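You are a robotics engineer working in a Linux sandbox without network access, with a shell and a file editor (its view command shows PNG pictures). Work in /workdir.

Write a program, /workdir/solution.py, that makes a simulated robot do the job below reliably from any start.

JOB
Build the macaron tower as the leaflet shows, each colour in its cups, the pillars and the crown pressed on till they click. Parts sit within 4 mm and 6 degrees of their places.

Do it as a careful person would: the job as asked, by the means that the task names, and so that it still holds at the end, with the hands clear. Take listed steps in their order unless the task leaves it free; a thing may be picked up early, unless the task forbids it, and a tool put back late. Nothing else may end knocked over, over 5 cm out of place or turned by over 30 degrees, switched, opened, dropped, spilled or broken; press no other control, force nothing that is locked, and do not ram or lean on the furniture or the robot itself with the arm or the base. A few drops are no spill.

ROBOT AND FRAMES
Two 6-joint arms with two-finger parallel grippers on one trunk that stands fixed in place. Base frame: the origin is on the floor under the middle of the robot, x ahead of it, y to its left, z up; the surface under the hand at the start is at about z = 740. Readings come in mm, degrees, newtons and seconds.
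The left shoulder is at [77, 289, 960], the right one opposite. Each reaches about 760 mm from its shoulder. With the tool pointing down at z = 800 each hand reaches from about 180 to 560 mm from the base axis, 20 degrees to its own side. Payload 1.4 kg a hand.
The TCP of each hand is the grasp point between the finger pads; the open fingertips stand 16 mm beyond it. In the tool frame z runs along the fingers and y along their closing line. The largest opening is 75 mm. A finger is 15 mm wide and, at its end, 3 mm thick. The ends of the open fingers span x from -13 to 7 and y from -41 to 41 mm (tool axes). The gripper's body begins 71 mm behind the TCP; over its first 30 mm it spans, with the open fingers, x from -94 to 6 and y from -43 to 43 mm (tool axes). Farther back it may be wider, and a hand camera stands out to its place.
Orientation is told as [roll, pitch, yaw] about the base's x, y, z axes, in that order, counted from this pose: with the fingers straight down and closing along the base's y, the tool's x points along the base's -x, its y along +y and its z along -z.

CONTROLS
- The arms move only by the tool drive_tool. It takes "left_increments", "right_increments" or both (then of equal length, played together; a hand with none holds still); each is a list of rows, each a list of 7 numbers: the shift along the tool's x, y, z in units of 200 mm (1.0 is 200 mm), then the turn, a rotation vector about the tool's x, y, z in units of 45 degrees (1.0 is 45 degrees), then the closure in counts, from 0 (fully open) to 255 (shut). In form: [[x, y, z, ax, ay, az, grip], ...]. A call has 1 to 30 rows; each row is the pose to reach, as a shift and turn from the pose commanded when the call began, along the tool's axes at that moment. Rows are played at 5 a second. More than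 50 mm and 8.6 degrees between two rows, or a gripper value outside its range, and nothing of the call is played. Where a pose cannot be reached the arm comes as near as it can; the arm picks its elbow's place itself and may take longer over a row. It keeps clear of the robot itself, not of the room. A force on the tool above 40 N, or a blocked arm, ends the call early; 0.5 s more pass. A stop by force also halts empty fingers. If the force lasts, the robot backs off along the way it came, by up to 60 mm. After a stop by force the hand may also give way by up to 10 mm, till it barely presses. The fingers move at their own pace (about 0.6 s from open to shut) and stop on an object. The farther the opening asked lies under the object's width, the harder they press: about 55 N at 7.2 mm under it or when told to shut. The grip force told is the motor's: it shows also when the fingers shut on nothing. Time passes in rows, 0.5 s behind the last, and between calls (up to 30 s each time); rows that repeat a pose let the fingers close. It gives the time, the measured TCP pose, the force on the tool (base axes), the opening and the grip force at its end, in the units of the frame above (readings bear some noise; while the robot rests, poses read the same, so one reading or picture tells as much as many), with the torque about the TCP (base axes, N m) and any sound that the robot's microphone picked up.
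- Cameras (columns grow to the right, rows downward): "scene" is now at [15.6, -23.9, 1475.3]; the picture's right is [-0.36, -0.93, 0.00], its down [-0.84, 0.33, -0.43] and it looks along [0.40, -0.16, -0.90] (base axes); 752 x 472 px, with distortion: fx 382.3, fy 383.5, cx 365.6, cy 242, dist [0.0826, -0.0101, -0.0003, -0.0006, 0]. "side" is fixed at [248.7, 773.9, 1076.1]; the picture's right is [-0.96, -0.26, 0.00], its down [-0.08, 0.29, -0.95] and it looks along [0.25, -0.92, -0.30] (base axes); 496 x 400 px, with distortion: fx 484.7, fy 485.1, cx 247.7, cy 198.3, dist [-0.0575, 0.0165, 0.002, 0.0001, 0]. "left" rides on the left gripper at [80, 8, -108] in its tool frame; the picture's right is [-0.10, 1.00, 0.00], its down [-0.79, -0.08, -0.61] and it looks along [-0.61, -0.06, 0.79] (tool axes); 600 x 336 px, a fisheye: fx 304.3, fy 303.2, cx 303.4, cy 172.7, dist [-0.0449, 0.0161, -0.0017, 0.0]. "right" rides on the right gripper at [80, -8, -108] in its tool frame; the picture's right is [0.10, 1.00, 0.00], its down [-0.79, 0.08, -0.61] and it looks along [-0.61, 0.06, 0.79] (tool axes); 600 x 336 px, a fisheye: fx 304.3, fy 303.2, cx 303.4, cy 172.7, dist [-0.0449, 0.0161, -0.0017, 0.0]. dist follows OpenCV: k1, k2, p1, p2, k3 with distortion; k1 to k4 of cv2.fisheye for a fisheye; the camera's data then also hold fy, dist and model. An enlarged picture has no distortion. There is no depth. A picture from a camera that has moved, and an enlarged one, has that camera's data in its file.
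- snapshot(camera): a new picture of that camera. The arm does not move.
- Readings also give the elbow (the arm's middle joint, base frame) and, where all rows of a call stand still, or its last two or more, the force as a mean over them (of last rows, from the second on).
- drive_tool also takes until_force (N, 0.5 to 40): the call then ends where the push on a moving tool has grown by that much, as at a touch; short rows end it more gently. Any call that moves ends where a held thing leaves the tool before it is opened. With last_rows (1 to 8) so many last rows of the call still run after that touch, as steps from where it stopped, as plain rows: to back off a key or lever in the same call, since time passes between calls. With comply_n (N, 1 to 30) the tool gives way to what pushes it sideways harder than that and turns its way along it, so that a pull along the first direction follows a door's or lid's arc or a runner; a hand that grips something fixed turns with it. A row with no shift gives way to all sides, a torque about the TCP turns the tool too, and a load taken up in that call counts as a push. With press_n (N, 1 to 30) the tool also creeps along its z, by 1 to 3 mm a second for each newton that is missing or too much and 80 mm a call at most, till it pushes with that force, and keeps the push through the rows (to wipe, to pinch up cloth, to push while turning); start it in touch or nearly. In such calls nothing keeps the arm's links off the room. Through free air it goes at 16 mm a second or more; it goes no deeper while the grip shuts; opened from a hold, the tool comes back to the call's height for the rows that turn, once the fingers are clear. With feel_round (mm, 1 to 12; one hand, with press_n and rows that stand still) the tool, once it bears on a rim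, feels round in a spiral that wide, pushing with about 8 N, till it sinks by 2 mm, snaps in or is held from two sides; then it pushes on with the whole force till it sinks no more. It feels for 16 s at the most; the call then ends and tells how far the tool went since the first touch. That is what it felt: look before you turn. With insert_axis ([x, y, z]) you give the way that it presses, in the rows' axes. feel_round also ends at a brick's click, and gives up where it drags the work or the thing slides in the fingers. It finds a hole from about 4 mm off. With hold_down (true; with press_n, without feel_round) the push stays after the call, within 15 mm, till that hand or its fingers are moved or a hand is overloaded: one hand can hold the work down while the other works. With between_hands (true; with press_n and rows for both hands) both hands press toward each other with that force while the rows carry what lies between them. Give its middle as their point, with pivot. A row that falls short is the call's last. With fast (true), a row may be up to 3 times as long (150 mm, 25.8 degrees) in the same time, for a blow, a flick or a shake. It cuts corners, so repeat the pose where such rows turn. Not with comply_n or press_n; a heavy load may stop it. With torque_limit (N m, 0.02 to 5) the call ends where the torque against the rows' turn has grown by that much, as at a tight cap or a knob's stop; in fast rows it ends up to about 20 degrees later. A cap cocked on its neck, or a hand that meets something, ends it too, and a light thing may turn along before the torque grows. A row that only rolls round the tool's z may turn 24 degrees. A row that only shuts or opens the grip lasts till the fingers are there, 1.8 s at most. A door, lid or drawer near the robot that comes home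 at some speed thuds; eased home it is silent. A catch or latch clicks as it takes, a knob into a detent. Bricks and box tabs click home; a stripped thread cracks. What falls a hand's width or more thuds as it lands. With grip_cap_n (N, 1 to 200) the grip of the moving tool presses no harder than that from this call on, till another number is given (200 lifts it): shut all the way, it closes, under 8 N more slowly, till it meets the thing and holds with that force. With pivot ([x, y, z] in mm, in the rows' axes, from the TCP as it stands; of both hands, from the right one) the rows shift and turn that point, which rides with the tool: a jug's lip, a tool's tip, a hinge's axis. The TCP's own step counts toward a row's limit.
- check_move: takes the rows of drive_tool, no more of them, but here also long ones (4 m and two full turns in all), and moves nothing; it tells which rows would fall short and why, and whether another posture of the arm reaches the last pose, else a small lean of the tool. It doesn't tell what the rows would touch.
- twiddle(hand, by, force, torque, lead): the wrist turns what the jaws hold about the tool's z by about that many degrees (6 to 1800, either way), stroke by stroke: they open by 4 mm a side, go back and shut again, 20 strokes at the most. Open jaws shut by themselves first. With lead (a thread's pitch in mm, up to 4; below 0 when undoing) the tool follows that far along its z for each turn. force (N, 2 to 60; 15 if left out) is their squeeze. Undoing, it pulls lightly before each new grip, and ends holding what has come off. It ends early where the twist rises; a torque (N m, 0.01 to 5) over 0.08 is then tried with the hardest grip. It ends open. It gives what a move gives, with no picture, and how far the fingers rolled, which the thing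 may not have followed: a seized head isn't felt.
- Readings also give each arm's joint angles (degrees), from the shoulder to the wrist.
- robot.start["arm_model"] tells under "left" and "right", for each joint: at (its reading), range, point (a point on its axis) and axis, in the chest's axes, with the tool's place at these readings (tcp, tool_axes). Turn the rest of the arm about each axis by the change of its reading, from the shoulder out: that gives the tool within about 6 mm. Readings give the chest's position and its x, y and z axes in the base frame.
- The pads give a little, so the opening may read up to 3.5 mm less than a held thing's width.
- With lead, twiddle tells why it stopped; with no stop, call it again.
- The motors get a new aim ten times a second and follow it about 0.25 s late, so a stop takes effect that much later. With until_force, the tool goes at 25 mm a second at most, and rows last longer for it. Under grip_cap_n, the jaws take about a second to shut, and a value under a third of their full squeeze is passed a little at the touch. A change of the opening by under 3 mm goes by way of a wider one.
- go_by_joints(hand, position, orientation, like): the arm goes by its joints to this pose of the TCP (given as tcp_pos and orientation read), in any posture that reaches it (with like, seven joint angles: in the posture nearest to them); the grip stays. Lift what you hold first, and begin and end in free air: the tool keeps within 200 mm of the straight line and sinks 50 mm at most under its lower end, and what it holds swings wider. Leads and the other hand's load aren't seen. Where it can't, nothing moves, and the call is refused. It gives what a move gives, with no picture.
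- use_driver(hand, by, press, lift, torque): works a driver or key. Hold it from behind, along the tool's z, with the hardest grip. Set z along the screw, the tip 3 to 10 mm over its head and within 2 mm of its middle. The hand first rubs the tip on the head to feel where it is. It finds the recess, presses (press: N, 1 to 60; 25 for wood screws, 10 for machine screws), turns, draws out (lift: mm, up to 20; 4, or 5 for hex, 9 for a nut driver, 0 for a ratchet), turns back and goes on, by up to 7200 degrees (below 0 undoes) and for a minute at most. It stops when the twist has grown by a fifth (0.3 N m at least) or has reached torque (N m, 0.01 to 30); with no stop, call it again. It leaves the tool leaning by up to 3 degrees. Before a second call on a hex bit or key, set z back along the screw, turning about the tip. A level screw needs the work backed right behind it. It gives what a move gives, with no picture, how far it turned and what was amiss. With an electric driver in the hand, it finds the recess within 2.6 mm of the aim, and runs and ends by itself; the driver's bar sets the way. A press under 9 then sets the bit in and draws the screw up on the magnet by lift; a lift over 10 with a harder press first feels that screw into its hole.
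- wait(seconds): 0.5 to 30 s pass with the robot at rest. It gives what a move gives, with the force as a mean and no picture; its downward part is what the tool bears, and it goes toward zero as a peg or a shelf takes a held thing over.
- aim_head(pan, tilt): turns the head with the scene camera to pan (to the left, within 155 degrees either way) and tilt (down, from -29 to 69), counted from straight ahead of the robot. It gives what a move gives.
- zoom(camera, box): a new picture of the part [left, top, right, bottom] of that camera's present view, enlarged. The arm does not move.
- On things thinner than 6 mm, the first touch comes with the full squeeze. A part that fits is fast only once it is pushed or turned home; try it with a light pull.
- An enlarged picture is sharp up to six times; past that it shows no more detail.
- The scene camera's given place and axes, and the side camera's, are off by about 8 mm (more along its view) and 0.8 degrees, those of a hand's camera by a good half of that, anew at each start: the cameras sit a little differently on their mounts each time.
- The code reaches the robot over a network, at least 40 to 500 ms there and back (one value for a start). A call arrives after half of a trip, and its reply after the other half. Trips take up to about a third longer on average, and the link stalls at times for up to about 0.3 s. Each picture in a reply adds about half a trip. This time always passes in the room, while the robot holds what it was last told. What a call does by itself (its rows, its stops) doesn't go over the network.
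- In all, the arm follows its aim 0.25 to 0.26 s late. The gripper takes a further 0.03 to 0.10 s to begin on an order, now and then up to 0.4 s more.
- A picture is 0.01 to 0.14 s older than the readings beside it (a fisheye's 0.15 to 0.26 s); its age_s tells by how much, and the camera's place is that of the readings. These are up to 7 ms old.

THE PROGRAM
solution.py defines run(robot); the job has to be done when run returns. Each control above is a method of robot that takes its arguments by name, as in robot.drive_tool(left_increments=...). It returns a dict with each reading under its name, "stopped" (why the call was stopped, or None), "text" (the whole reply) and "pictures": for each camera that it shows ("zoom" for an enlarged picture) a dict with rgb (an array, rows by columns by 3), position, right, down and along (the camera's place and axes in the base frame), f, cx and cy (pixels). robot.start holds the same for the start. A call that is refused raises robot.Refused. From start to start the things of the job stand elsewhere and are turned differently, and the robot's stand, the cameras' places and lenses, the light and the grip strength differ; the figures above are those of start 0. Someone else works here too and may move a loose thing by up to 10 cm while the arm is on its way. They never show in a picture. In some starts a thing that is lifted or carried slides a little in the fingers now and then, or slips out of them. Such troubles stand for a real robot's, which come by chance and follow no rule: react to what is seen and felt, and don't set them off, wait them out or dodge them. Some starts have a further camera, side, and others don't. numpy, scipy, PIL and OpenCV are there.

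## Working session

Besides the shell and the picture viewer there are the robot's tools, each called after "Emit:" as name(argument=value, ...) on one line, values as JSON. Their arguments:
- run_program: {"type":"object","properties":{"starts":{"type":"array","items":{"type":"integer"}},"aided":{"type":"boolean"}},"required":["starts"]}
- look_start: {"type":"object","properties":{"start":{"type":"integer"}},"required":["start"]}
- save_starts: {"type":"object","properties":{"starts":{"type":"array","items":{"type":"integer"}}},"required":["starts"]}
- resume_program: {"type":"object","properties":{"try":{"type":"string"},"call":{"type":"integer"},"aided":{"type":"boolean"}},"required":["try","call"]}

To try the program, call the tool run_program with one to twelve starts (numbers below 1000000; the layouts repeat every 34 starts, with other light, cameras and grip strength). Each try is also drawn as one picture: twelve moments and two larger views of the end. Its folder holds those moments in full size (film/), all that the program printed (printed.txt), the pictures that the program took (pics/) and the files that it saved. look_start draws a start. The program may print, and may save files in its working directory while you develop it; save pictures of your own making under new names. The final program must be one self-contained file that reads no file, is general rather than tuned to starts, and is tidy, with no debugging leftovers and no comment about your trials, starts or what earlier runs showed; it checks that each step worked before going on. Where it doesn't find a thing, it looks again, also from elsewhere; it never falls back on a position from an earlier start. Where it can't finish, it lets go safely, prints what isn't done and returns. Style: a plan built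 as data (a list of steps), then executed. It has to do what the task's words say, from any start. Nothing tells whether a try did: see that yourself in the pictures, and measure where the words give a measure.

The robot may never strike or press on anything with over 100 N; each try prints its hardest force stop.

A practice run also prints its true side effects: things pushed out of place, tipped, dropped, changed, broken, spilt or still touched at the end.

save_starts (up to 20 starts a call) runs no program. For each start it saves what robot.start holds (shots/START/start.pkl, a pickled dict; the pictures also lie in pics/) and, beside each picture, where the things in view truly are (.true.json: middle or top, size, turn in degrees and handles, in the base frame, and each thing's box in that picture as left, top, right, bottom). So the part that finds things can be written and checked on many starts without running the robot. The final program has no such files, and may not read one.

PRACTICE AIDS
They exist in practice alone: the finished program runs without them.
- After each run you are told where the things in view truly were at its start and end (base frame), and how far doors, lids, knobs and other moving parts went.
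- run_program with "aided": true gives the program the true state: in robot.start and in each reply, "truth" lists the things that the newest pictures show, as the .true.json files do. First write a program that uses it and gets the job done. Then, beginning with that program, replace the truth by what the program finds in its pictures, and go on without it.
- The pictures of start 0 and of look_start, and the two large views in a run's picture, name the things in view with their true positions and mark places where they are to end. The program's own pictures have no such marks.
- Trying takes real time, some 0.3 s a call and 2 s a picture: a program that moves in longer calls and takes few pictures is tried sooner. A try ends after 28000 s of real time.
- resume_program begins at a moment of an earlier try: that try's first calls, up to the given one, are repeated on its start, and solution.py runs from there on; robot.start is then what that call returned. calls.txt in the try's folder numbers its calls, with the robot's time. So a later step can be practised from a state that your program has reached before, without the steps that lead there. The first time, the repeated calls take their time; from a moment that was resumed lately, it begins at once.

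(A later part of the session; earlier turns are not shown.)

```bash
cd /workdir && cat src/10_head.py src/20_geom.py src/30_view.py
```

```text
"""Builds the macaron tower that the leaflet shows.

Each hand camera is calibrated against its own fingers, and each arm against the tower's base. Things are
found by colour and then located by fitting their outlines. The right hand builds; whatever lies beyond its
easy reach is first brought nearer. Lengths are in mm and angles in degrees.
"""
import contextlib
import functools
import itertools
import re
from collections import Counter
from dataclasses import dataclass

import cv2
import numpy as np
from scipy.linalg import block_diag
from scipy.ndimage import distance_transform_edt, map_coordinates
from scipy.optimize import least_squares
from scipy.spatial.transform import Rotation

# ---------------------------------------------------------------------------------------------- the job

# The leaflet's steps. A cup's angle is counted round the tower, as in the leaflet's view from above.
PLAN = [
    ("fill", "pink", "base", 0), ("fill", "yellow", "base", 60), ("fill", "pink", "base", 120),
    ("fill", "yellow", "base", 180), ("fill", "pink", "base", 240), ("fill", "yellow", "base", 300),
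    ("press", "long pillar", "base"),
    ("stack", "large tier", "long pillar"),
    ("fill", "green", "large tier", 45), ("fill", "brown", "large tier", 135),
    ("fill", "green", "large tier", 225), ("fill", "brown", "large tier", 315),
    ("press", "short pillar", "large tier"),
    ("stack", "small tier", "short pillar"),
    ("fill", "purple", "small tier", 30), ("fill", "purple", "small tier", 150),
    ("fill", "purple", "small tier", 270),
    ("press", "crown", "small tier"),
    ("fill", "blue", "crown", 0),
]

TABLE = 740.0
STAND_FRONT, STAND_TOP, STAND_HALF_WIDTH, MAST_RADIUS = 155.0, 852.0, 435.0, 60.0
UP = np.array([0.0, 0.0, 1.0])


@dataclass(frozen=True)
class Shape:
    """A round part. Its origin is the middle of its underside; a solid is a list of (radius, height)."""
    colour: str
    solids: tuple
    cups: tuple = ()
    cup_circle: float = 0.0
    floor: float = 0.0        # the height of the cups' floors
    seat: float = 0.0         # the height at which the tower's next part sits

    @property
    def radius(self):
        return max(r for solid in self.solids for r, _ in solid)

    @property
    def height(self):
        return max(z for solid in self.solids for _, z in solid)


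def cylinder(radius, low, high, bevel=0.7):
    return (radius, low), (radius, high - bevel), (radius - bevel, high)


def pillar(body):
    return Shape("gold", (cylinder(12.7, 0, body), cylinder(7.7, body, body + 22, 1.2),
                          cylinder(5.7, body + 22, body + 35.7, 1.2)), seat=body)


CUP_INNER, CUP_LIP, CUP_OUTER, CUP_HEIGHT = 17.3, 22.5, 23.7, 5.0
RING = cylinder(CUP_OUTER, 0, CUP_HEIGHT)
MACARON = ((10, 0), (17, 2), (19.5, 4.6), (20.6, 8), (20.6, 18), (19.5, 21.4), (17, 24), (10, 26))
FLAVOURS = ("pink", "yellow", "green", "brown", "purple", "blue")
SHAPES = {
    "base": Shape("white", (((97.6, 0),) + cylinder(99, 2, 18, 2), cylinder(15.5, 18, 30), cylinder(5.6, 30, 44, 1.2)),
                  (0, 60, 120, 180, 240, 300), 68.0, 18.0, 30.0),
    "large tier": Shape("white", (cylinder(80, 0, 5), cylinder(15, 5, 22)), (45, 135, 225, 315), 52.0, 5.0, 22.0),
    "small tier": Shape("white", (cylinder(70, 0, 5), cylinder(15, 5, 22)), (30, 150, 270), 42.0, 5.0, 22.0),
    "long pillar": pillar(52.5),
    "short pillar": pillar(38),
    "crown": Shape("gold", (cylinder(12.7, 0, 36), cylinder(24.1, 36, 43)), (0,), 0.0, 38.0),
    **{flavour: Shape(flavour, (MACARON,)) for flavour in FLAVOURS},
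}


class Trouble(Exception):
    """A step did not come off."""


# ---------------------------------------------------------------------------------------------- geometry

def turn(vector):
    """The rotation matrix of a rotation vector."""
    return Rotation.from_rotvec(vector, degrees=True).as_matrix()


def turn_of(matrix):
    return Rotation.from_matrix(matrix).as_rotvec(degrees=True)


def about_x(angle):
    c, s = np.cos(np.radians(angle)), np.sin(np.radians(angle))
    return np.array([[1, 0, 0], [0, c, -s], [0, s, c]])


def about_y(angle):
    c, s = np.cos(np.radians(angle)), np.sin(np.radians(angle))
    return np.array([[c, 0, s], [0, 1, 0], [-s, 0, c]])


def about_z(angle):
    c, s = np.cos(np.radians(angle)), np.sin(np.radians(angle))
    return np.array([[c, -s, 0], [s, c, 0], [0, 0, 1]])


def unit(vectors):
    return vectors / (np.linalg.norm(vectors, axis=-1, keepdims=True) + 1e-12)


def heading(vector):
    return np.degrees(np.arctan2(vector[1], vector[0]))


def toward(angle):
    return about_z(angle)[:, 0]


def wrap(angle, period=360):
    return (angle + period / 2) % period - period / 2


def flat_distance(a, b):
    return float(np.hypot(a[0] - b[0], a[1] - b[1]))


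def circle(count):
    angles = np.linspace(0, 2 * np.pi, count, endpoint=False)
    return np.stack([np.cos(angles), np.sin(angles), 0 * angles], -1)


class Pose:
    """A place p and axes R (as columns)."""

    def __init__(self, p, R=None):
        self.p = np.array(p, float)
        self.R = np.eye(3) if R is None else R

    def __matmul__(self, other):
        return Pose(self.at(other.p), self.R @ other.R)

    def at(self, points):
        return np.asarray(points, float) @ self.R.T + self.p

    def local(self, points):
        return (np.asarray(points, float) - self.p) @ self.R

    def inverse(self):
        return Pose(-self.p @ self.R, self.R.T)

    def shifted(self, shift):
        return Pose(self.p + shift, self.R)

    def nudged(self, change):
        return Pose(self.p + change[:3], turn(change[3:6]) @ self.R)

    def change_to(self, other):
        return np.r_[other.p - self.p, turn_of(other.R @ self.R.T)]

    @property
    def yaw(self):
        return heading(self.R[:, 0])

    @property
    def tilt(self):
        return np.degrees(np.arccos(np.clip(self.R[2, 2], -1, 1)))


def upright(pose):
    return Pose(pose.p, about_z(pose.yaw))


# ---------------------------------------------------------------------------------------------- the arms' joints

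TOOL_DOWN = np.diag([-1.0, 1.0, -1.0])
SIDE = {"left": -1, "right": 1}
SHOULDER = {"left": np.array([60.0, 300.0, 960.0]), "right": np.array([60.0, -300.0, 960.0])}
UPPER_ARM, FOREARM, WRIST = 264.0, np.array([245.0, 0.0, 60.0]), 74.0
WRIST_TO_TCP = np.array([44.0, 0.0, 166.3])
JOINT_RANGE = np.array([[-148, 173], [-88, 118], [2, 175], [-88, 88], [2, 178], [-118, 118]])


def tool_axes(bearing, pitch, roll=0.0):
    """The fingers point down, are swung out by pitch toward the bearing, and rolled about their own length."""
    return about_z(bearing) @ about_y(-pitch) @ about_z(roll) @ TOOL_DOWN


def chain(hand, q):
    """The tool's pose and the places of shoulder, elbow, forearm's end and wrist at the joint angles q."""
    side = SIDE[hand]
    plane = about_z(side * q[0])
    shoulder = SHOULDER[hand] + 20 * plane[:, 0]
    elbow = shoulder + UPPER_ARM * (plane @ about_y(q[1]))[:, 2]
    knuckle = elbow + plane @ about_y(q[1] + q[2] - 90) @ FOREARM
    axes = plane @ about_y(q[1] + q[2] + q[3] - 180)
    wrist = knuckle - WRIST * axes[:, 2]
    tool = axes @ about_x(-side * (q[4] - 90)) @ about_z(-side * q[5]) @ TOOL_DOWN
    return Pose(wrist + tool @ WRIST_TO_TCP, tool), (shoulder, elbow, knuckle, wrist), axes


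def forward(hand, q):
    return chain(hand, q)[0]


def inverse(hand, pose):
    """The joint angles for a pose, elbow up; None where it is too far."""
    side = SIDE[hand]
    wrist = pose.at(-WRIST_TO_TCP) - SHOULDER[hand]
    bearing = heading(wrist)
    m = about_z(-bearing) @ pose.R @ TOOL_DOWN
    pitch = np.arctan2(m[0, 2], m[2, 2])
    swing, spin = np.degrees([np.arcsin(-m[1, 2]), np.arctan2(m[1, 0], m[1, 1])])
    out, up = np.hypot(wrist[0], wrist[1]) - 20 + WRIST * np.sin(pitch), wrist[2] + WRIST * np.cos(pitch)
    span, fore = np.hypot(out, up), np.linalg.norm(FOREARM)
    if not 60 < span < UPPER_ARM + fore:
        return None
    lift = np.arctan2(out, up) - np.arccos((UPPER_ARM ** 2 + span ** 2 - fore ** 2) / (2 * UPPER_ARM * span))
    bend = (np.pi - np.arccos((UPPER_ARM ** 2 + fore ** 2 - span ** 2) / (2 * UPPER_ARM * fore))
            + np.arctan2(FOREARM[2], FOREARM[0]))
    lift, bend, pitch = np.degrees([lift, bend, pitch])
    return np.array([side * bearing, lift, bend, pitch + 180 - lift - bend, 90 - side * swing, -side * spin])


def gravity_arms(hand, q):
    """How hard the arm's weight turns each joint; about 1 at full stretch."""
    tool, joints, axes = chain(hand, q)
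    middles = np.vstack([(np.array(joints[:-1]) + joints[1:]) / 2, tool.at([-44, 0, -110])])
    masses = np.array([1.4, 1.2, 0.7, 0.8])
    moments = np.array([masses[k:] @ (middles[k:] - joint) for k, joint in enumerate(joints)])
    torques = moments[:, [1, 0, 2]] * [-1, 1, 0]
    return np.r_[0, torques[:3] @ axes[:, 1] / [1500, 650, 130], -SIDE[hand] * torques[3] @ axes[:, 0] / 45, 0]


def gripper_spheres(opening):
    """Spheres (x, y, z, radius) that cover the gripper and its camera, in tool axes."""
    front = [(7, 0, 16), (7, 3, 16), (7, 0, 8), (7, 4.5, 8), (7, 0, 0), (7, 6, 0), (7, 7, -8), (7, 0, -16),
             (7, 10, -16), (7, 13, -24), (7, 0, -32), (7, 17, -32), (7, 27, -46), (7, 0, -48), (7, 28, -62)]
    back = [(-1, 3, 16), (-8, 0, 16), (-8, 3, 16), (-15, 2, 8), (-22, 3, 0), (-22, 7, -12), (-30, 3, -9),
            (-38, 4, -18), (-25, 14, -32), (-47, 5, -27), (-57, 6, -36), (-35, 24, -52), (-75, 10, -46),
            (-65, 24, -54), (-94, 0, -52), (-94, 22, -54)]
    finger = np.c_[np.array(front + back) + [0, opening / 2, 0], np.zeros(len(front + back))]
    finger[:, 3] = np.clip(-0.08 * finger[:, 2], 0, 4)
    palm = [(x, y, -86, 20) for x in (-78, -44, -10) for y in (-28, 0, 28)]
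    barrel = [(-44, 0, z, 35) for z in (-115, -145, -175)]
    rod = [(x, 0, -119, 8) for x in (0, 15, 30, 45, 60)]
    return np.vstack([finger, finger * [1, -1, 1, 1], palm, barrel, rod])


def arm_spheres(hand, q, tool_spheres):
    """Spheres that cover the tool, the links from the elbow on, and the shoulder with the upper arm."""
    tool, (shoulder, elbow, knuckle, wrist), axes = chain(hand, q)
    links = np.vstack([np.c_[np.linspace(elbow, knuckle, 6), np.full(6, 55)], np.r_[(knuckle + wrist) / 2, 45],
                       np.r_[wrist + 50 * axes[:, 0], 40], np.r_[wrist + 78 * axes[:, 0], 40]])
    root = np.vstack([np.r_[SHOULDER[hand] - 40 * UP, 60], np.c_[np.linspace(shoulder, elbow, 7)[:4], [62, 55, 50, 50]]])
    return np.c_[tool.at(tool_spheres[:, :3]), tool_spheres[:, 3]], links, root


def apart(spheres, others):
    """Each sphere's distance from the nearest of the others."""
    return (np.linalg.norm(spheres[:, None, :3] - others[:, :3], axis=-1) - others[:, 3]).min(1) - spheres[:, 3]


# ---------------------------------------------------------------------------------------------- pictures

# Tints as (log red/green, log blue/green), with the table's own tint as the point of reference.
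TINT = {name: np.array(tint) for name, tint in {
    "table": (-0.15, 0.10), "white": (0.03, -0.08), "gold": (0.25, -0.83), "pink": (0.50, 0.12),
    "yellow": (0.14, -0.84), "green": (-0.22, -0.56), "brown": (0.35, -0.31), "purple": (0.25, 0.37),
    "blue": (-0.42, 0.21)}.items()}
GOLDEN = {"gold", "yellow", "brown"}


def least_likeness(colour):
    """Gold mirrors what is round it, and so may look faint."""
    return 0.15 if colour == "gold" else 0.3


def finger_outline(opening):
    """The two fingers' outlines as the hand camera sees them, in tool axes."""
    one = np.array([(7, 16.0, -32), (7, 12.7, -24), (7, 9.3, -16), (7, 6.8, -8), (7, 5.5, 0), (7, 4.15, 8),
                    (7, 2.85, 15), (7, 2.4, 16), (7, 0, 16), (-2.5, 0, 16), (-6.2, 0, 13), (-10.9, 0, 8),
                    (-17.7, 0, 0), (-24.7, 0, -10), (-30.9, 0, -20), (-37.3, 0, -30)]) + [0, opening / 2, 0]
    return one, one * [1, -1, 1]


def tints(rgb):
    logs = np.log(rgb + 4)
    return np.stack([logs[..., 0] - logs[..., 1], logs[..., 2] - logs[..., 1]], -1)


class View:
    """A hand camera's picture, with the camera's calibrated pose."""

    def __init__(self, picture, hand):
        self.hand, self.joints, self.opening = hand, hand.joints, hand.opening
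        self.place()
        self.focal = np.array([picture["f"], picture.get("fy", picture["f"])])
        self.centre = np.array([picture["cx"], picture["cy"]])
        self.bend = picture["dist"] if picture.get("model") == "fisheye" else None
        self.rgb = cv2.GaussianBlur(picture["rgb"].astype(np.float32), (0, 0), 0.8)
        self.shape = self.rgb.shape[:2]
        self.hand_mask = self.mask_hand()

    @property
    def value(self):
        return self.rgb.max(-1)

    def place(self):
        self.tool = self.hand.pose_at(self.joints)
        self.camera = self.tool @ self.hand.mount

    def fisheye_gain(self, angle):
        return 1 + sum(k * angle ** (2 * i + 2) for i, k in enumerate(self.bend))

    def project(self, points, camera=None):
        local = (camera or self.camera).local(points)
        if self.bend is None:
            return local[..., :2] / np.maximum(local[..., 2:], 1.0) * self.focal + self.centre
        off = np.hypot(local[..., 0], local[..., 1]) + 1e-9
        angle = np.minimum(np.arctan2(off, local[..., 2]), 1.6)
        return local[..., :2] * (angle * self.fisheye_gain(angle) / off)[..., None] * self.focal + self.centre

    def rays(self, pixels):
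        xy = (np.asarray(pixels, float) - self.centre) / self.focal
        if self.bend is None:
            return unit(np.concatenate([xy, np.ones_like(xy[..., :1])], -1)) @ self.camera.R.T
        angle = bent = np.linalg.norm(xy, axis=-1, keepdims=True) + 1e-9
        for _ in range(5):
            angle = bent / self.fisheye_gain(angle)
        return np.concatenate([xy * np.sin(angle) / bent, np.cos(angle)], -1) @ self.camera.R.T

    def on_level(self, pixels, z):
        rays = self.rays(pixels)
        return self.camera.p + rays * (z - self.camera.p[2]) / np.minimum(rays[..., 2:], -1e-3)

    def shows(self, point):
        column, row = self.project(point)
        return (0 < column < self.shape[1] and 0 < row < self.shape[0]
                and flat_distance(point, self.camera.p) < 2.2 * (self.camera.p[2] - point[2])
                and self.hand.room.is_in_sight(self.camera.p, point))

    def scale(self, point):
        """Pixels for each mm at a point."""
        across = unit(np.cross(point - self.camera.p, self.camera.R[:, 1]))
        return float(np.linalg.norm(self.project(point + across) - self.project(point)))

    def sample(self, image, pixels, outside=0.0):
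        return map_coordinates(image, [pixels[..., 1], pixels[..., 0]], order=1, cval=outside, output=float)

    def measure(self, colour, rgb):
        """Two measures of a colour. The likeness is 1 on that colour, 0 on white or on the table and less on other
        colours. The strength grows in step with the colour's share of a pixel, so it is true to edges."""
        origin = TINT["table" if colour in ("blue", "white") else "white"]
        span = np.linalg.norm(TINT[colour] - origin)
        way, origin = (TINT[colour] - origin) / span, origin + self.hand.cast
        offset = tints(rgb) - origin
        aside = np.maximum(np.abs(offset @ [way[1], -way[0]]) - 0.2 * span, 0)
        likeness = np.maximum(np.minimum(offset @ way, span) - aside, -0.5 * span) / span
        return likeness, ((rgb[..., ::2] + 4) * np.exp(-origin) - rgb[..., 1:2] - 4) @ way

    def likeness(self, colour):
        return self.measure(colour, self.rgb)[0].astype(np.float32)

    def mask_hand(self):
        mask, margin = np.zeros(self.shape, np.uint8), self.focal[0] / 110
        for side, outline in zip((1, -1), finger_outline(self.opening)):
            root = np.array([(-48, 0, -45), (-60, 0, -60), (7, 0, -60), (7, 30, -60), (7, 27, -46)])
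            root = (root + [0, self.opening / 2, 0]) * [1, side, 1]
            self.paint(mask, [self.project(self.tool.at(np.vstack([outline, root])))], margin)
        palm = [(7, y, -56) for y in np.linspace(-62, 62, 9)] + [(30, y, -100) for y in np.linspace(62, -62, 9)]
        self.paint(mask, [self.project(self.tool.at(palm))], margin)
        mask[self.value < 10] = 1
        return mask

    def paint(self, mask, borders, margin=0.0, value=1):
        """Marks the area between the borders, and a margin of so many pixels round it."""
        borders = [np.round(np.clip(border, -4000, 4000)).astype(np.int32) for border in borders]
        cv2.fillPoly(mask, borders, value)
        if margin > 0.5:
            cv2.polylines(mask, borders, True, value, 2 * round(margin))

    def far_to_near(self, pieces):
        """The pieces in an order in which each may cover those before it."""
        plates = sorted((piece for piece in pieces if piece.is_plate), key=lambda plate: -plate.radius)

        def key(piece):
            foot = next((plate for plate in plates if flat_distance(plate.pose.p, piece.pose.p) < plate.radius), piece)
            return -flat_distance(self.camera.p, foot.pose.p), piece.level, -flat_distance(self.camera.p, piece.pose.p)

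        return sorted(pieces, key=key)

    def hidden(self, scene=(), piece=None):
        """Where a piece of a scene cannot be made out: behind the hand or other pieces, or before its like."""
        mask, in_front = np.zeros(self.shape, np.uint8), piece is None
        for other in scene:
            if other is piece:
                in_front = True
            elif in_front or other.colour == piece.colour or {other.colour, piece.colour} <= GOLDEN:
                doubt = 0.5 if other.solid is RING or piece and np.array_equal(other.pose.p, piece.pose.p) else 1.5
                self.paint(mask, other.borders(self), doubt * self.focal[0] / np.linalg.norm(other.pose.p - self.camera.p))
            else:
                self.paint(mask, other.borders(self), 0, 0)
        return mask | self.hand_mask


# ---------------------------------------------------------------------------------------------- outlines

@functools.lru_cache(maxsize=None)
def cloud(solid):
    ring = circle(96 if solid[0][0] > 50 else 48)
    return np.vstack([ring * radius + UP * z for radius, z in solid])


class Piece:
    """One solid of a part, or the ring of one of its cups."""

    def __init__(self, colour, solid, pose, level):
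        self.colour, self.solid, self.pose, self.level = colour, solid, pose, level
        self.points, self.radius, self.drawn = pose.at(cloud(solid)), max(r for r, _ in solid), None
        self.is_plate = self.radius > 50

    def moved(self, motion):
        return Piece(self.colour, self.solid, motion @ self.pose, self.level)

    def hole(self, view):
        """The edge of what shows through a ring, and the ring's outward directions there."""
        eye, ways = self.pose.local(view.camera.p), circle(32)
        steep = ways @ eye - CUP_INNER > eye[2] * (CUP_LIP - CUP_INNER) / CUP_HEIGHT
        return self.pose.at(np.where(steep[:, None], ways * CUP_LIP + UP * CUP_HEIGHT, ways * CUP_INNER)), ways

    def borders(self, view):
        if self.drawn is None:
            self.drawn = [cv2.convexHull(view.project(self.points).astype(np.float32))[:, 0]]
            if self.solid is RING:
                self.drawn.append(view.project(self.hole(view)[0]))
        return self.drawn

    def edges(self, view):
        """Points along its edges, and the edges' outward normals in the picture."""
        count = 36 if self.solid is RING else 96 if self.is_plate else 72 if self.solid is MACARON else 48
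        points, normals = silhouette(view, self.points, count)
        if self.solid is not RING:
            return points, normals
        inner, ways = self.hole(view)
        tangents = unit(view.project(inner + np.cross(UP, ways) @ self.pose.R.T) - view.project(inner))
        return np.vstack([points, inner]), np.vstack([normals, tangents[:, ::-1] * [1, -1]])


def pieces_of(name, pose):
    shape, level = SHAPES[name], pose.p[2]
    pieces = [Piece("gold" if solid[0][0] < 10 else shape.colour, solid, pose, level + solid[0][1])
              for solid in shape.solids]
    if shape.colour == "white":
        pieces += [Piece("gold", RING, pose @ Pose(middle), level + 0.5) for middle in cup_places(name)]
    return pieces


def cup_places(name):
    shape = SHAPES[name]
    return [toward(angle) * shape.cup_circle + UP * shape.floor for angle in shape.cups]


def silhouette(view, points, count):
    """Points along the outline of a convex cloud, and the outline's outward normals in the picture."""
    pixels = view.project(points)
    order = cv2.convexHull(pixels.astype(np.float32), returnPoints=False)[:, 0]
    order = np.r_[order, order[0]]
    length = np.r_[0, np.cumsum(np.linalg.norm(np.diff(pixels[order], axis=0), axis=1))]
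    at = np.linspace(0, length[-1], count, endpoint=False)

    def along(values, where):
        return np.stack([np.interp(where % (length[-1] + 1e-9), length, v) for v in values[order].T], -1)

    step = length[-1] / count / 3
    tangents = unit(along(pixels, at + step) - along(pixels, at - step))
    normals = tangents[:, ::-1] * [1, -1]
    if np.sum(normals * (along(pixels, at) - pixels.mean(0))) < 0:
        normals = -normals
    return along(points, at), normals


def find_edges(view, colour, pixels, normals, reach, hidden):
    """Looks along each normal for the place where the colour ends. Gives the offsets, and which can be seen
    and which were found."""
    steps = np.arange(-reach - 3, reach + 3.1, 0.5)
    line = pixels[:, None] + steps[:, None] * normals[:, None]
    like, strength = view.measure(colour, np.stack([view.sample(view.rgb[..., k], line) for k in range(3)], -1))
    blocked = view.sample(hidden, line, 1.0) > 0
    slope = strength[:, 3:-5] - strength[:, 5:-3]
    usable = (like[:, :-8] > np.maximum(like[:, 8:] + 0.25, least_likeness(colour))) & ~blocked[:, 4:-4] & ~blocked[:, 8:]
    steps = steps[4:-4]
    merit = slope / (np.abs(strength[:, :-8]) + 10) * (1 - 0.3 * (steps / steps[-1]) ** 2)
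    peaks = (slope[:, 1:-1] >= slope[:, :-2]) & (slope[:, 1:-1] >= slope[:, 2:])
    usable[:, 1:-1] &= peaks
    best = np.argmax(np.where(usable, merit, -1)[:, 1:-1], axis=1) + 1
    rows = np.arange(len(best))
    before, peak, after = (slope[rows, best + k] for k in (-1, 0, 1))
    offsets = steps[best] + 0.5 * np.clip(0.5 * (before - after) / (before - 2 * peak + after - 1e-9), -1, 1)
    return offsets, ~blocked[:, blocked.shape[1] // 2], usable[rows, best]


def trace_edges(view, pieces, others, reach):
    """For each point on the pieces' edges: the point, its normal, how far off the picture has that edge, whether
    it ought to show, whether it does, and whether it is a ring's."""
    found, scene = [], view.far_to_near(pieces + others)
    for piece in pieces:
        if piece.colour != "white" or piece.is_plate:
            points, normals = piece.edges(view)
            offsets, visible, shown = find_edges(view, piece.colour, view.project(points), normals, reach,
                                                 view.hidden(scene, piece))
            keep = shown | (piece.colour != "white")
            found.append([v[keep] for v in (points, normals, offsets, visible, shown,
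                                            np.full(len(points), piece.solid is RING))])
    return [np.concatenate(values) for values in zip(*found)]


@dataclass
class Fit:
    pose: Pose
    visible: int = 0              # how many of the outline's points ought to show
    count: int = 0                # at how many of them an edge lies
    information: np.ndarray = None

    @property
    def share(self):
        return self.count / max(self.visible, self.count, 1)

    @property
    def good(self):
        return self.share > 0.6 and self.count > 14


def fit_outline(view, pieces, guess, spread, others=(), reach=5.0, axes=np.eye(3)):
    """Moves pieces that stand at a guessed pose onto the picture's edges. spread says how far the place (3) and
    the turn (3) may lie from the guess, along the given axes; the other pieces stay where they are."""
    scale, pose, fit = view.scale(guess.p), guess, Fit(guess)
    noise = 0.5 + 0.25 * scale
    root = block_diag(axes, axes, 1) / np.maximum(np.r_[spread, 0.4], 1e-3)
    prior = root @ root.T
    for span in (reach, reach, reach / 2, 1.5, 1.2):
        motion = pose @ guess.inverse()
        moved = [piece.moved(motion) for piece in pieces]
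        points, normals, offsets, visible, shown, ring = trace_edges(view, moved, list(others), max(2.0, span * scale))
        if shown.sum() < 10:
            return Fit(guess, visible.sum())
        points, normals, offsets = points[shown], normals[shown], offsets[shown]
        pixels, local = view.project(points), pose.local(points)
        slopes = np.stack([np.sum((view.project(pose.nudged(0.01 * way).at(local)) - pixels) * normals, 1) / 0.01
                           for way in np.eye(6)] + [ring[shown]], -1)
        pull = prior @ np.r_[pose.change_to(guess), 0]
        change = np.zeros(7)
        for width in (4, 2, 1, 1, 1):
            weights = 1 / (1 + ((offsets - slopes @ change) / (width * noise)) ** 2) / (2 * noise) ** 2
            information = slopes.T @ (slopes * weights[:, None])
            change = np.linalg.solve(information + prior, slopes.T @ (weights * offsets) + pull)
        pose = pose.nudged(change)
        count = int(np.sum(np.abs(offsets - slopes @ change) < 1.6 * noise))
        information = information[:6, :6] - np.outer(information[6, :6], information[6, :6]) / (information + prior)[6, 6]
        fit = Fit(pose, visible.sum(), count, information)
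    return fit


def fit_part(view, name, guess, spread, others=(), reach=5.0, axes=np.eye(3)):
    return fit_outline(view, pieces_of(name, guess), guess, spread, others, reach, axes)


def nominal_mount(hand):
    side = SIDE[hand]
    along, right = unit(np.array([-0.609, 0.0605 * side, 0.791])), np.array([0.0975 * side, 0.995, 0.0])
    right = unit(right - along * (right @ along))
    return Pose([80, -8 * side, -108], np.array([right, np.cross(along, right), along]).T)


def fit_mount(view, mount):
    """The camera's true place on the hand, from where the open fingers show; and the fit's error in pixels."""
    dark = view.value < np.mean(np.percentile(view.value, [12, 70]))
    distance = np.where(dark, 0.5 - distance_transform_edt(dark), distance_transform_edt(~dark) - 0.5)
    distance = cv2.GaussianBlur(distance, (0, 0), 0.7)
    points = np.vstack([np.linspace(a, b, 4, endpoint=False) for outline in finger_outline(view.opening)
                        for a, b in zip(outline, outline[1:])])

    def misses(change):
        return view.sample(distance, view.project(points, mount.nudged(change)), 10.0)

    grid = (np.r_[shift, 0, 0, 0] for shift in itertools.product(range(-12, 13, 3), repeat=3))
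    start = min(grid, key=lambda change: np.minimum(np.abs(misses(change)), 10).sum())
    change = least_squares(lambda x: np.r_[misses(x) / 2, x[:3] / 5, x[3:] / 0.08], start,
                           loss="soft_l1", f_scale=0.5).x
    return mount.nudged(change), float(np.median(np.abs(misses(change))))
```

```bash
cd /workdir && cat src/40_room.py
```

```text
# ---------------------------------------------------------------------------------------------- the room

TRAY_HALF, TRAY_FLOOR, TRAY_RIM = np.array([180.0, 107.0]), 4.0, 13.0
LEAFLET_HALF_WIDTH, LEAFLET_DEPTH, LEAFLET_HEIGHT = 210.0, 157.0, 252.0
CELL, MAP_CORNER, MAP_SHAPE = 3.0, np.array([120.0, -950.0]), (270, 500)


@dataclass(eq=False)
class Thing:
    name: str
    pose: Pose
    host: "Thing" = None      # the part of the tower that it has been put on

    @property
    def shape(self):
        return SHAPES[self.name]

    @property
    def built(self):
        return self.name == "base" or self.host is not None

    def pieces(self):
        return pieces_of(self.name, self.pose)

    def cylinders(self):
        """Upright cylinders (x, y, radius, bottom, top) that cover it."""
        found = []
        for solid in self.shape.solids:
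            radius, ends = max(r for r, _ in solid), self.pose.at([UP * solid[0][1], UP * solid[-1][1]])
            rise = radius * np.sin(np.radians(self.pose.tilt))
            found.append([*ends.mean(0)[:2], radius + flat_distance(*ends) / 2, ends[:, 2].min() - rise,
                          ends[:, 2].max() + rise])
        return found


def gap(across, upward):
    """The distance from a solid, given the distances from its side and from its top or bottom."""
    return np.where((across > 0) & (upward > 0), np.hypot(across, upward), np.maximum(across, upward))


def gap_to_stand(points):
    return gap(np.maximum(points[:, 0] - STAND_FRONT, np.abs(points[:, 1]) - STAND_HALF_WIDTH), points[:, 2] - STAND_TOP)


class Room:
    """What is known of the things on the table, and of what the arms must not touch."""

    def __init__(self):
        self.things = []
        self.tray = self.leaflet = self.table = self.table_half = None
        self.unexplored_top = TABLE + 110

    def all(self, name):
        return [thing for thing in self.things if thing.name == name]

    def one(self, name):
        found = self.all(name)
        if not found:
            raise Trouble(f"the {name} is not to be seen")
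        return found[0]

    def loose(self, name):
        return [thing for thing in self.all(name) if not thing.built]

    @property
    def deck(self):
        """The tower's top plate."""
        return max((thing for thing in self.things if thing.built and thing.shape.colour == "white"),
                   key=lambda thing: thing.pose.p[2])

    @property
    def twist(self):
        """How far the top plate is turned from the way that the leaflet shows."""
        return wrap(self.deck.pose.yaw - self.one("base").pose.yaw)

    def outside_tray(self, points):
        return np.max(np.abs(self.tray.local(points)[..., :2]) - TRAY_HALF, axis=-1)

    def outside_table(self, points):
        return np.max(np.abs(self.table.local(points)[..., :2]) - self.table_half, axis=-1)

    @property
    def levels(self):
        """The heights at which loose things may lie."""
        return [TABLE] + [thing.pose.p[2] + thing.shape.floor for thing in self.things if thing.built and thing.shape.cups]

    def ground(self, point):
        """The height of what a thing at a point stands on."""
        floors = [thing.pose.p[2] + thing.shape.floor for thing in self.things
                  if thing.built and thing.shape.cups and flat_distance(thing.pose.p, point) < thing.shape.radius]
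        return max([TABLE + (TRAY_FLOOR if self.tray and self.outside_tray(point) < 0 else 0)]
                   + [z for z in floors if z < point[2] + 9])

    def gap_to_leaflet(self, points):
        if not self.leaflet:
            return np.full(len(points), np.inf)
        x, y, height = self.leaflet.local(points).T
        before = (height * LEAFLET_DEPTH - x * LEAFLET_HEIGHT) / np.hypot(LEAFLET_DEPTH, LEAFLET_HEIGHT)
        beside = np.abs(y) - LEAFLET_HALF_WIDTH if self.table else before
        return gap(beside, np.maximum(before, height - LEAFLET_HEIGHT))

    def is_in_sight(self, eye, point):
        """Whether neither the robot's stand nor the leaflet lies between an eye and a point."""
        line = np.linspace(eye, point + 10 * UP, 30)
        return gap_to_stand(line).min() > 8 and not (self.table and self.gap_to_leaflet(line).min() < 0)

    def around(self, point, but=()):
        """The pieces of the things that stand near a point."""
        return [piece for thing in self.things if thing not in but and flat_distance(thing.pose.p, point) < 220
                for piece in thing.pieces()]

    def obstacles(self, things):
        """A function that gives each sphere's distance from the furniture and the given things."""
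        cylinders = np.array([c for thing in things for c in thing.cylinders()])

        def distances(points):
            places, z = points[:, :3], points[:, 2]
            gaps = [z - self.unexplored_top, np.hypot(places[:, 0], places[:, 1]) - MAST_RADIUS, gap_to_stand(places),
                    self.gap_to_leaflet(places) - 3]
            if len(cylinders):
                across = np.hypot(places[:, :1] - cylinders[:, 0], places[:, 1:2] - cylinders[:, 1]) - cylinders[:, 2]
                gaps.append(gap(across, np.maximum(cylinders[:, 3] - z[:, None], z[:, None] - cylinders[:, 4])).min(1))
            if self.tray:
                outside = self.outside_tray(places)
                gaps += [gap(outside, z - TABLE - TRAY_FLOOR), gap(np.abs(outside + 5) - 5, z - TABLE - TRAY_RIM)]
            if self.table:
                x, y, _ = self.table.local(places).T
                gaps += [self.table_half[0] + 15 - x, self.table_half[1] + 40 + y]
            return np.min(gaps, axis=0) - points[:, 3]

        return distances


def map_of(view, image, z):
    """An image of the view, laid out on a map of the level z; and where the view shows that level."""
    cells = np.moveaxis(np.indices(MAP_SHAPE), 0, -1) * CELL + MAP_CORNER
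    points = np.concatenate([cells, np.full(MAP_SHAPE + (1,), z)], -1)
    pixels = view.project(points).astype(np.float32)
    visible = cv2.remap(cv2.dilate(view.hand_mask, np.ones((7, 7), np.uint8)), pixels, None, cv2.INTER_NEAREST, borderValue=1) == 0
    visible &= np.linalg.norm(points - view.camera.p, axis=-1) < 2.2 * (view.camera.p[2] - z)
    return cv2.remap(image, pixels, None, cv2.INTER_LINEAR) * visible, visible


def table_map(views):
    """A map of the table's level: 1 where some view shows the bare table, -1 where only something else."""
    likeness, visible = zip(*(map_of(view, view.likeness("table") * (view.value > 45), TABLE) for view in views))
    return np.where(np.max(likeness, axis=0) > 0.5, 1, -1).astype(np.float32) * np.any(visible, axis=0)


def peaks_of(image, least, spacing):
    """Where the image is at its highest, as (row, column), the highest first."""
    peaks = np.argwhere((image == cv2.dilate(image, np.ones((2 * spacing + 1,) * 2, np.uint8))) & (image > least))
    return peaks[np.argsort(-image[tuple(peaks.T)])]


def match_pattern(chart, points, signs, yaws):
    """The level pose at which points with the given signs agree best with the map, and how well (up to 1)."""
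    size = int(np.linalg.norm(points, axis=1).max() / CELL) + 2
    chart, best = cv2.GaussianBlur(chart, (0, 0), 0.8), (None, -1.0)
    for yaw in yaws:
        kernel = np.zeros((2 * size + 1,) * 2, np.float32)
        cells = np.round(points @ about_z(yaw)[:2, :2].T / CELL).astype(int) + size
        np.add.at(kernel, tuple(cells.T), signs / len(signs))
        scores = cv2.filter2D(chart, -1, kernel, borderType=cv2.BORDER_CONSTANT)
        cell = np.unravel_index(scores.argmax(), scores.shape)
        if scores[cell] > best[1]:
            best = Pose([*(np.array(cell) * CELL + MAP_CORNER), TABLE], about_z(yaw)), float(scores[cell])
    return best


def find_outline_on_table(chart, low, high, yaws, open_behind=False):
    """Finds a rectangle that covers the table, from low to high in its own axes."""
    points = np.moveaxis(np.mgrid[low[0] - 12:high[0] + 12:2, low[1] - 12:high[1] + 12:2], 0, -1).reshape(-1, 2) + 1
    outside = np.max(np.maximum(low - points, points - high), axis=1)
    keep = (outside > -12) & (points[:, 0] < (high[0] - 12 if open_behind else np.inf))
    pose, _ = match_pattern(chart, points[keep], np.sign(outside[keep]), yaws)
    return match_pattern(chart, points[keep], np.sign(outside[keep]), pose.yaw + np.arange(-2, 2.1, 0.5))


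def find_furniture(room, views):
    """Finds the table, and on it the tray and the leaflet."""
    chart = table_map(views)
    bare = cv2.morphologyEx((chart > 0).astype(np.uint8), cv2.MORPH_OPEN, np.ones((4, 4), np.uint8))
    _, labels, stats, _ = cv2.connectedComponentsWithStats(cv2.dilate(bare, np.ones((7, 7), np.uint8)))
    cells = np.argwhere((labels == 1 + stats[1:, cv2.CC_STAT_AREA].argmax()) & (bare > 0))
    middle, size, yaw = cv2.minAreaRect((cells * CELL + MAP_CORNER).astype(np.float32))
    room.table = Pose([*middle, TABLE], about_z(wrap(yaw, 90)))
    room.table_half = np.array(sorted(size)) / 2
    room.tray, tray_score = find_outline_on_table(chart, -TRAY_HALF, TRAY_HALF, np.arange(-90, 90, 4))
    room.leaflet, leaflet_score = find_outline_on_table(
        chart, np.array([0, -LEAFLET_HALF_WIDTH]), np.array([90, LEAFLET_HALF_WIDTH]), np.arange(-32, 33, 4), True)
    return min(tray_score, leaflet_score)


# ---------------------------------------------------------------------------------------------- finding things

def plate_guesses(view, name, blocked):
    """Poses at which a plate's cups would lie on gold rings of the picture."""
    shape, cups = SHAPES[name], np.array(cup_places(name))
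    radius = np.hypot(*np.mgrid[-9:10, -9:10]) * CELL
    on_ring, inside = (radius > CUP_INNER) & (radius < CUP_OUTER), radius < CUP_INNER - 4
    gold, _ = map_of(view, np.clip(view.likeness("gold"), 0, 1) * (blocked == 0), TABLE + shape.floor + 2)
    scores = cv2.filter2D(gold, -1, on_ring / on_ring.sum() - inside / inside.sum())
    rings = np.array([[*(cell * CELL + MAP_CORNER), TABLE + shape.floor] for cell in peaks_of(scores, 0.22, 8)[:30]])
    chord, ranked = flat_distance(*cups[:2]), []
    for a, b in itertools.permutations(rings, 2):
        if abs(flat_distance(a, b) / chord - 1) < 0.2:
            axes = about_z(heading(b - a) - heading(cups[1] - cups[0]))
            pose = Pose((a + b) / 2 - axes @ cups[:2].mean(0), axes)
            offs = np.linalg.norm(pose.at(cups)[:, None] - rings, axis=-1)
            matched = offs.min(1) < 18
            ranked.append((matched.sum(), pose, cups[matched], view.project(rings[offs.argmin(1)[matched]])))
    for count, pose, points, pixels in sorted(ranked, key=lambda entry: -entry[0])[:3]:
        if count >= max(2, len(cups) - 3):
            change = least_squares(lambda x: np.r_[(view.project(pose.nudged(x).at(points)) - pixels).ravel(),
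                                                   x[:3] / 15, x[3:] / [2, 2, 10]], np.zeros(6)).x
            yield pose.nudged(change)


def blob_guesses(view, name, blocked):
    """Poses at which a macaron or a gold part would stand on thick patches of its colour."""
    shape, room = SHAPES[name], view.hand.room
    mask = cv2.morphologyEx((view.likeness(shape.colour) > 0.55).astype(np.uint8), cv2.MORPH_CLOSE,
                            np.ones((3, 3), np.uint8))
    depth = cv2.GaussianBlur(cv2.distanceTransform(mask * (blocked == 0), cv2.DIST_L2, 5), (0, 0), 1.5)
    heights = [16] if name in FLAVOURS else np.arange(shape.solids[0][-1][1], 15, -18)
    levels = room.levels if name in FLAVOURS else [TABLE]
    for (row, column), height, level in itertools.product(peaks_of(depth, 2.5, 5), heights, levels):
        point = view.on_level([column, row], level + height)
        foot = point - height * UP
        if (flat_distance(point, view.camera.p) < 650 and 7 < depth[row, column] / view.scale(point) < 30
                and abs(room.ground(foot) - level) < 9):
            yield Pose(foot)


def guesses(room, view, name, but=()):
    """Poses at which the picture may show such a part, leaving out the things that are known."""
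    colour = SHAPES[name].colour
    alike = {colour} if name in FLAVOURS else {"white"}
    blocked = view.hidden([piece for thing in room.things if thing not in but and thing.shape.colour in alike
                           for piece in thing.pieces()])
    found = (plate_guesses if colour == "white" else blob_guesses)(view, name, blocked)
    return [guess for guess in found if room.is_in_sight(view.camera.p, guess.p)]


def filled(view, name, pose, others):
    """The share of a part's visible inside that has its colour."""
    pieces = [Piece(name, MACARON[-3:], pose, pose.p[2])] if name in FLAVOURS else pieces_of(name, pose)
    mask = np.zeros(view.shape, np.uint8)
    for piece in pieces:
        view.paint(mask, piece.borders(view))
    hidden = view.hidden(view.far_to_near(pieces[:1] + others), pieces[0])
    inside = (cv2.erode(mask, np.ones((3, 3), np.uint8)) > 0) & (hidden == 0)
    colour = SHAPES[name].colour
    return np.sum(view.measure(colour, view.rgb[inside])[0] > 1.3 * least_likeness(colour)) / max(inside.sum(), 1)


def test_guess(room, view, name, guess, reach, but=()):
    """Fits a part that stands near the guess. Gives the fit, and how well it agrees with the picture (up to 1)."""
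    others = room.around(guess.p, but)
    level = Pose([*guess.p[:2], room.ground(guess.p)], about_z(guess.yaw))
    fit = fit_part(view, name, level, [10, 10, 2.5, 1, 1, 8], others, reach)
    if abs(fit.pose.p[2] - level.p[2]) > 15 or not fit.count:
        return fit, 0.0
    return fit, fit.share * (fit.share if SHAPES[name].colour == "white" else filled(view, name, fit.pose, others))


def examine(room, views, name, guess, source):
    """Tests a guess in the view that it came from, then in the nearest others. Gives the pose, and a score that
    is positive where the thing is there."""
    fits, score, evidence = [], 0.0, 0.0
    for view in sorted(views, key=lambda view: (view is not source, np.linalg.norm(view.camera.p - guess.p))):
        if view.shows(guess.p) and evidence < 4:
            fit, quality = test_guess(room, view, name, guess, 6.0 if fits else 9.0)
            seen = min(fit.visible / 70, 1.0)
            score += (quality - 0.45) * seen * min(view.scale(guess.p), 1.0)
            evidence += seen
            if quality > 0.55 and seen > 0.35:
                fits.append((fit.count * view.scale(guess.p) ** 2, fit.pose))
                guess = fits[0][1]
        if not fits:
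            return guess, -1.0
    weights = [weight for weight, _ in fits]
    pose = guess.nudged(np.average([guess.change_to(pose) for _, pose in fits], axis=0, weights=weights))
    return Pose([*pose.p[:2], room.ground(pose.p)], about_z(pose.yaw)), score


def missing(room):
    """The names of the things that the plan needs and that have not been found."""
    needed = Counter(["base"] + [step[1] for step in PLAN])
    return needed - Counter(thing.name for thing in room.things)


def is_vacant(room, name, pose, but=()):
    if room.table and room.outside_table(pose.p) > 10:
        return False
    return all(flat_distance(pose.p, thing.pose.p) > thing.shape.radius + SHAPES[name].radius - 10
               for thing in room.things if abs(thing.pose.p[2] - pose.p[2]) < 11 and thing not in but)


def find_missing(room, views):
    """Adds to the room whichever of the missing things the views show."""
    for group in (("base",), ("large tier",), ("small tier",), FLAVOURS + ("crown", "long pillar", "short pillar")):
        found = []
        for name in (name for name in group if missing(room)[name]):
            settled = []
            for view, guess in ((view, guess) for view in views for guess in guesses(room, view, name)):
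                if is_vacant(room, name, guess) and all(flat_distance(guess.p, place) > 22 for place in settled):
                    pose, score = examine(room, views, name, guess, view)
                    found.append((score, name, pose))
                    if score > 0.3:
                        settled.append(pose.p)
                    if score > 0.5 and len(group) == 1:
                        break
        for score, name, pose in sorted(found, key=lambda entry: -entry[0]):
            if score > 0.08 and missing(room)[name] and is_vacant(room, name, pose):
                room.things.append(Thing(name, pose))


def sight(room, view, thing, spread, reach=6.0):
    """The fit of a thing near where it is thought to be."""
    return fit_part(view, thing.name, thing.pose, spread, room.around(thing.pose.p, [thing]), reach)


def review(room, view):
    """Takes note of loose things near the hand that have been moved."""
    unconfirmed = [thing for thing in room.things if not thing.built and thing is not view.hand.load
                   and flat_distance(thing.pose.p, view.tool.p) < 280
                   and not (view.shows(thing.pose.p) and sight(room, view, thing, [5, 5, 2, 1, 1, 4]).good)]
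    for name in {thing.name for thing in unconfirmed}:
        for guess in guesses(room, view, name, unconfirmed):
            thing = min((thing for thing in unconfirmed if thing.name == name),
                        key=lambda thing: flat_distance(thing.pose.p, guess.p), default=None)
            if thing and flat_distance(thing.pose.p, guess.p) < 140 and is_vacant(room, name, guess, [thing]):
                fit, quality = test_guess(room, view, name, guess, 9.0, [thing])
                if quality > 0.75 and fit.count > 30 and view.scale(guess.p) > 0.8:
                    if flat_distance(thing.pose.p, fit.pose.p) > 20 or flat_distance(fit.pose.p, view.tool.p) < 40:
                        thing.pose = upright(fit.pose)
                    unconfirmed.remove(thing)


def sight_tower(room, view, start=None):
    """Corrects the tower's place, and how its top plate is turned. Tells whether the picture showed them."""
    deck, tower = room.deck, [thing for thing in room.things if thing.built]
    parts = [thing for thing in tower if thing.pose.p[2] >= deck.pose.p[2] or thing.shape.colour == "gold"]
    level = deck.pose.shifted((TABLE - room.one("base").pose.p[2]) * UP) if start is None else start
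    pieces = [piece.moved(level @ deck.pose.inverse()) for part in parts for piece in part.pieces()]
    for reach in (4.0, 10.0):
        fit = fit_outline(view, pieces, level, [reach, reach, 2.5, 0.3, 0.3, reach], room.around(deck.pose.p, parts), reach)
        if fit.good and fit.count > 50 and abs(fit.pose.p[2] - level.p[2]) < 10:
            motion, shift = upright(fit.pose) @ deck.pose.inverse(), fit.pose.p - deck.pose.p
            for thing in tower:
                thing.pose = motion @ thing.pose if deck in (thing, thing.host) else thing.pose.shifted(shift)
            return True
    return False


def seek_tower(room, view):
    """Finds the tower where it has been shifted on the table."""
    base, deck, rim = room.one("base"), room.deck, SHAPES["base"].radius
    points = np.vstack([circle(60)[:, :2] * (rim + off) for off in (-14, -7, 9, 16)])
    cells = np.moveaxis(np.indices(MAP_SHAPE), 0, -1) * CELL + MAP_CORNER
    chart = table_map([view]) * (np.linalg.norm(cells - base.pose.p[:2], axis=-1) < rim + 140)
    place, _ = match_pattern(chart, points, np.sign(np.linalg.norm(points, axis=1) - rim), [0])
    return any(sight_tower(room, view, Pose(deck.pose.p + place.p - base.pose.p, about_z(deck.pose.yaw + twist)))
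               for twist in (0, 12, -12, 24, -24))
```

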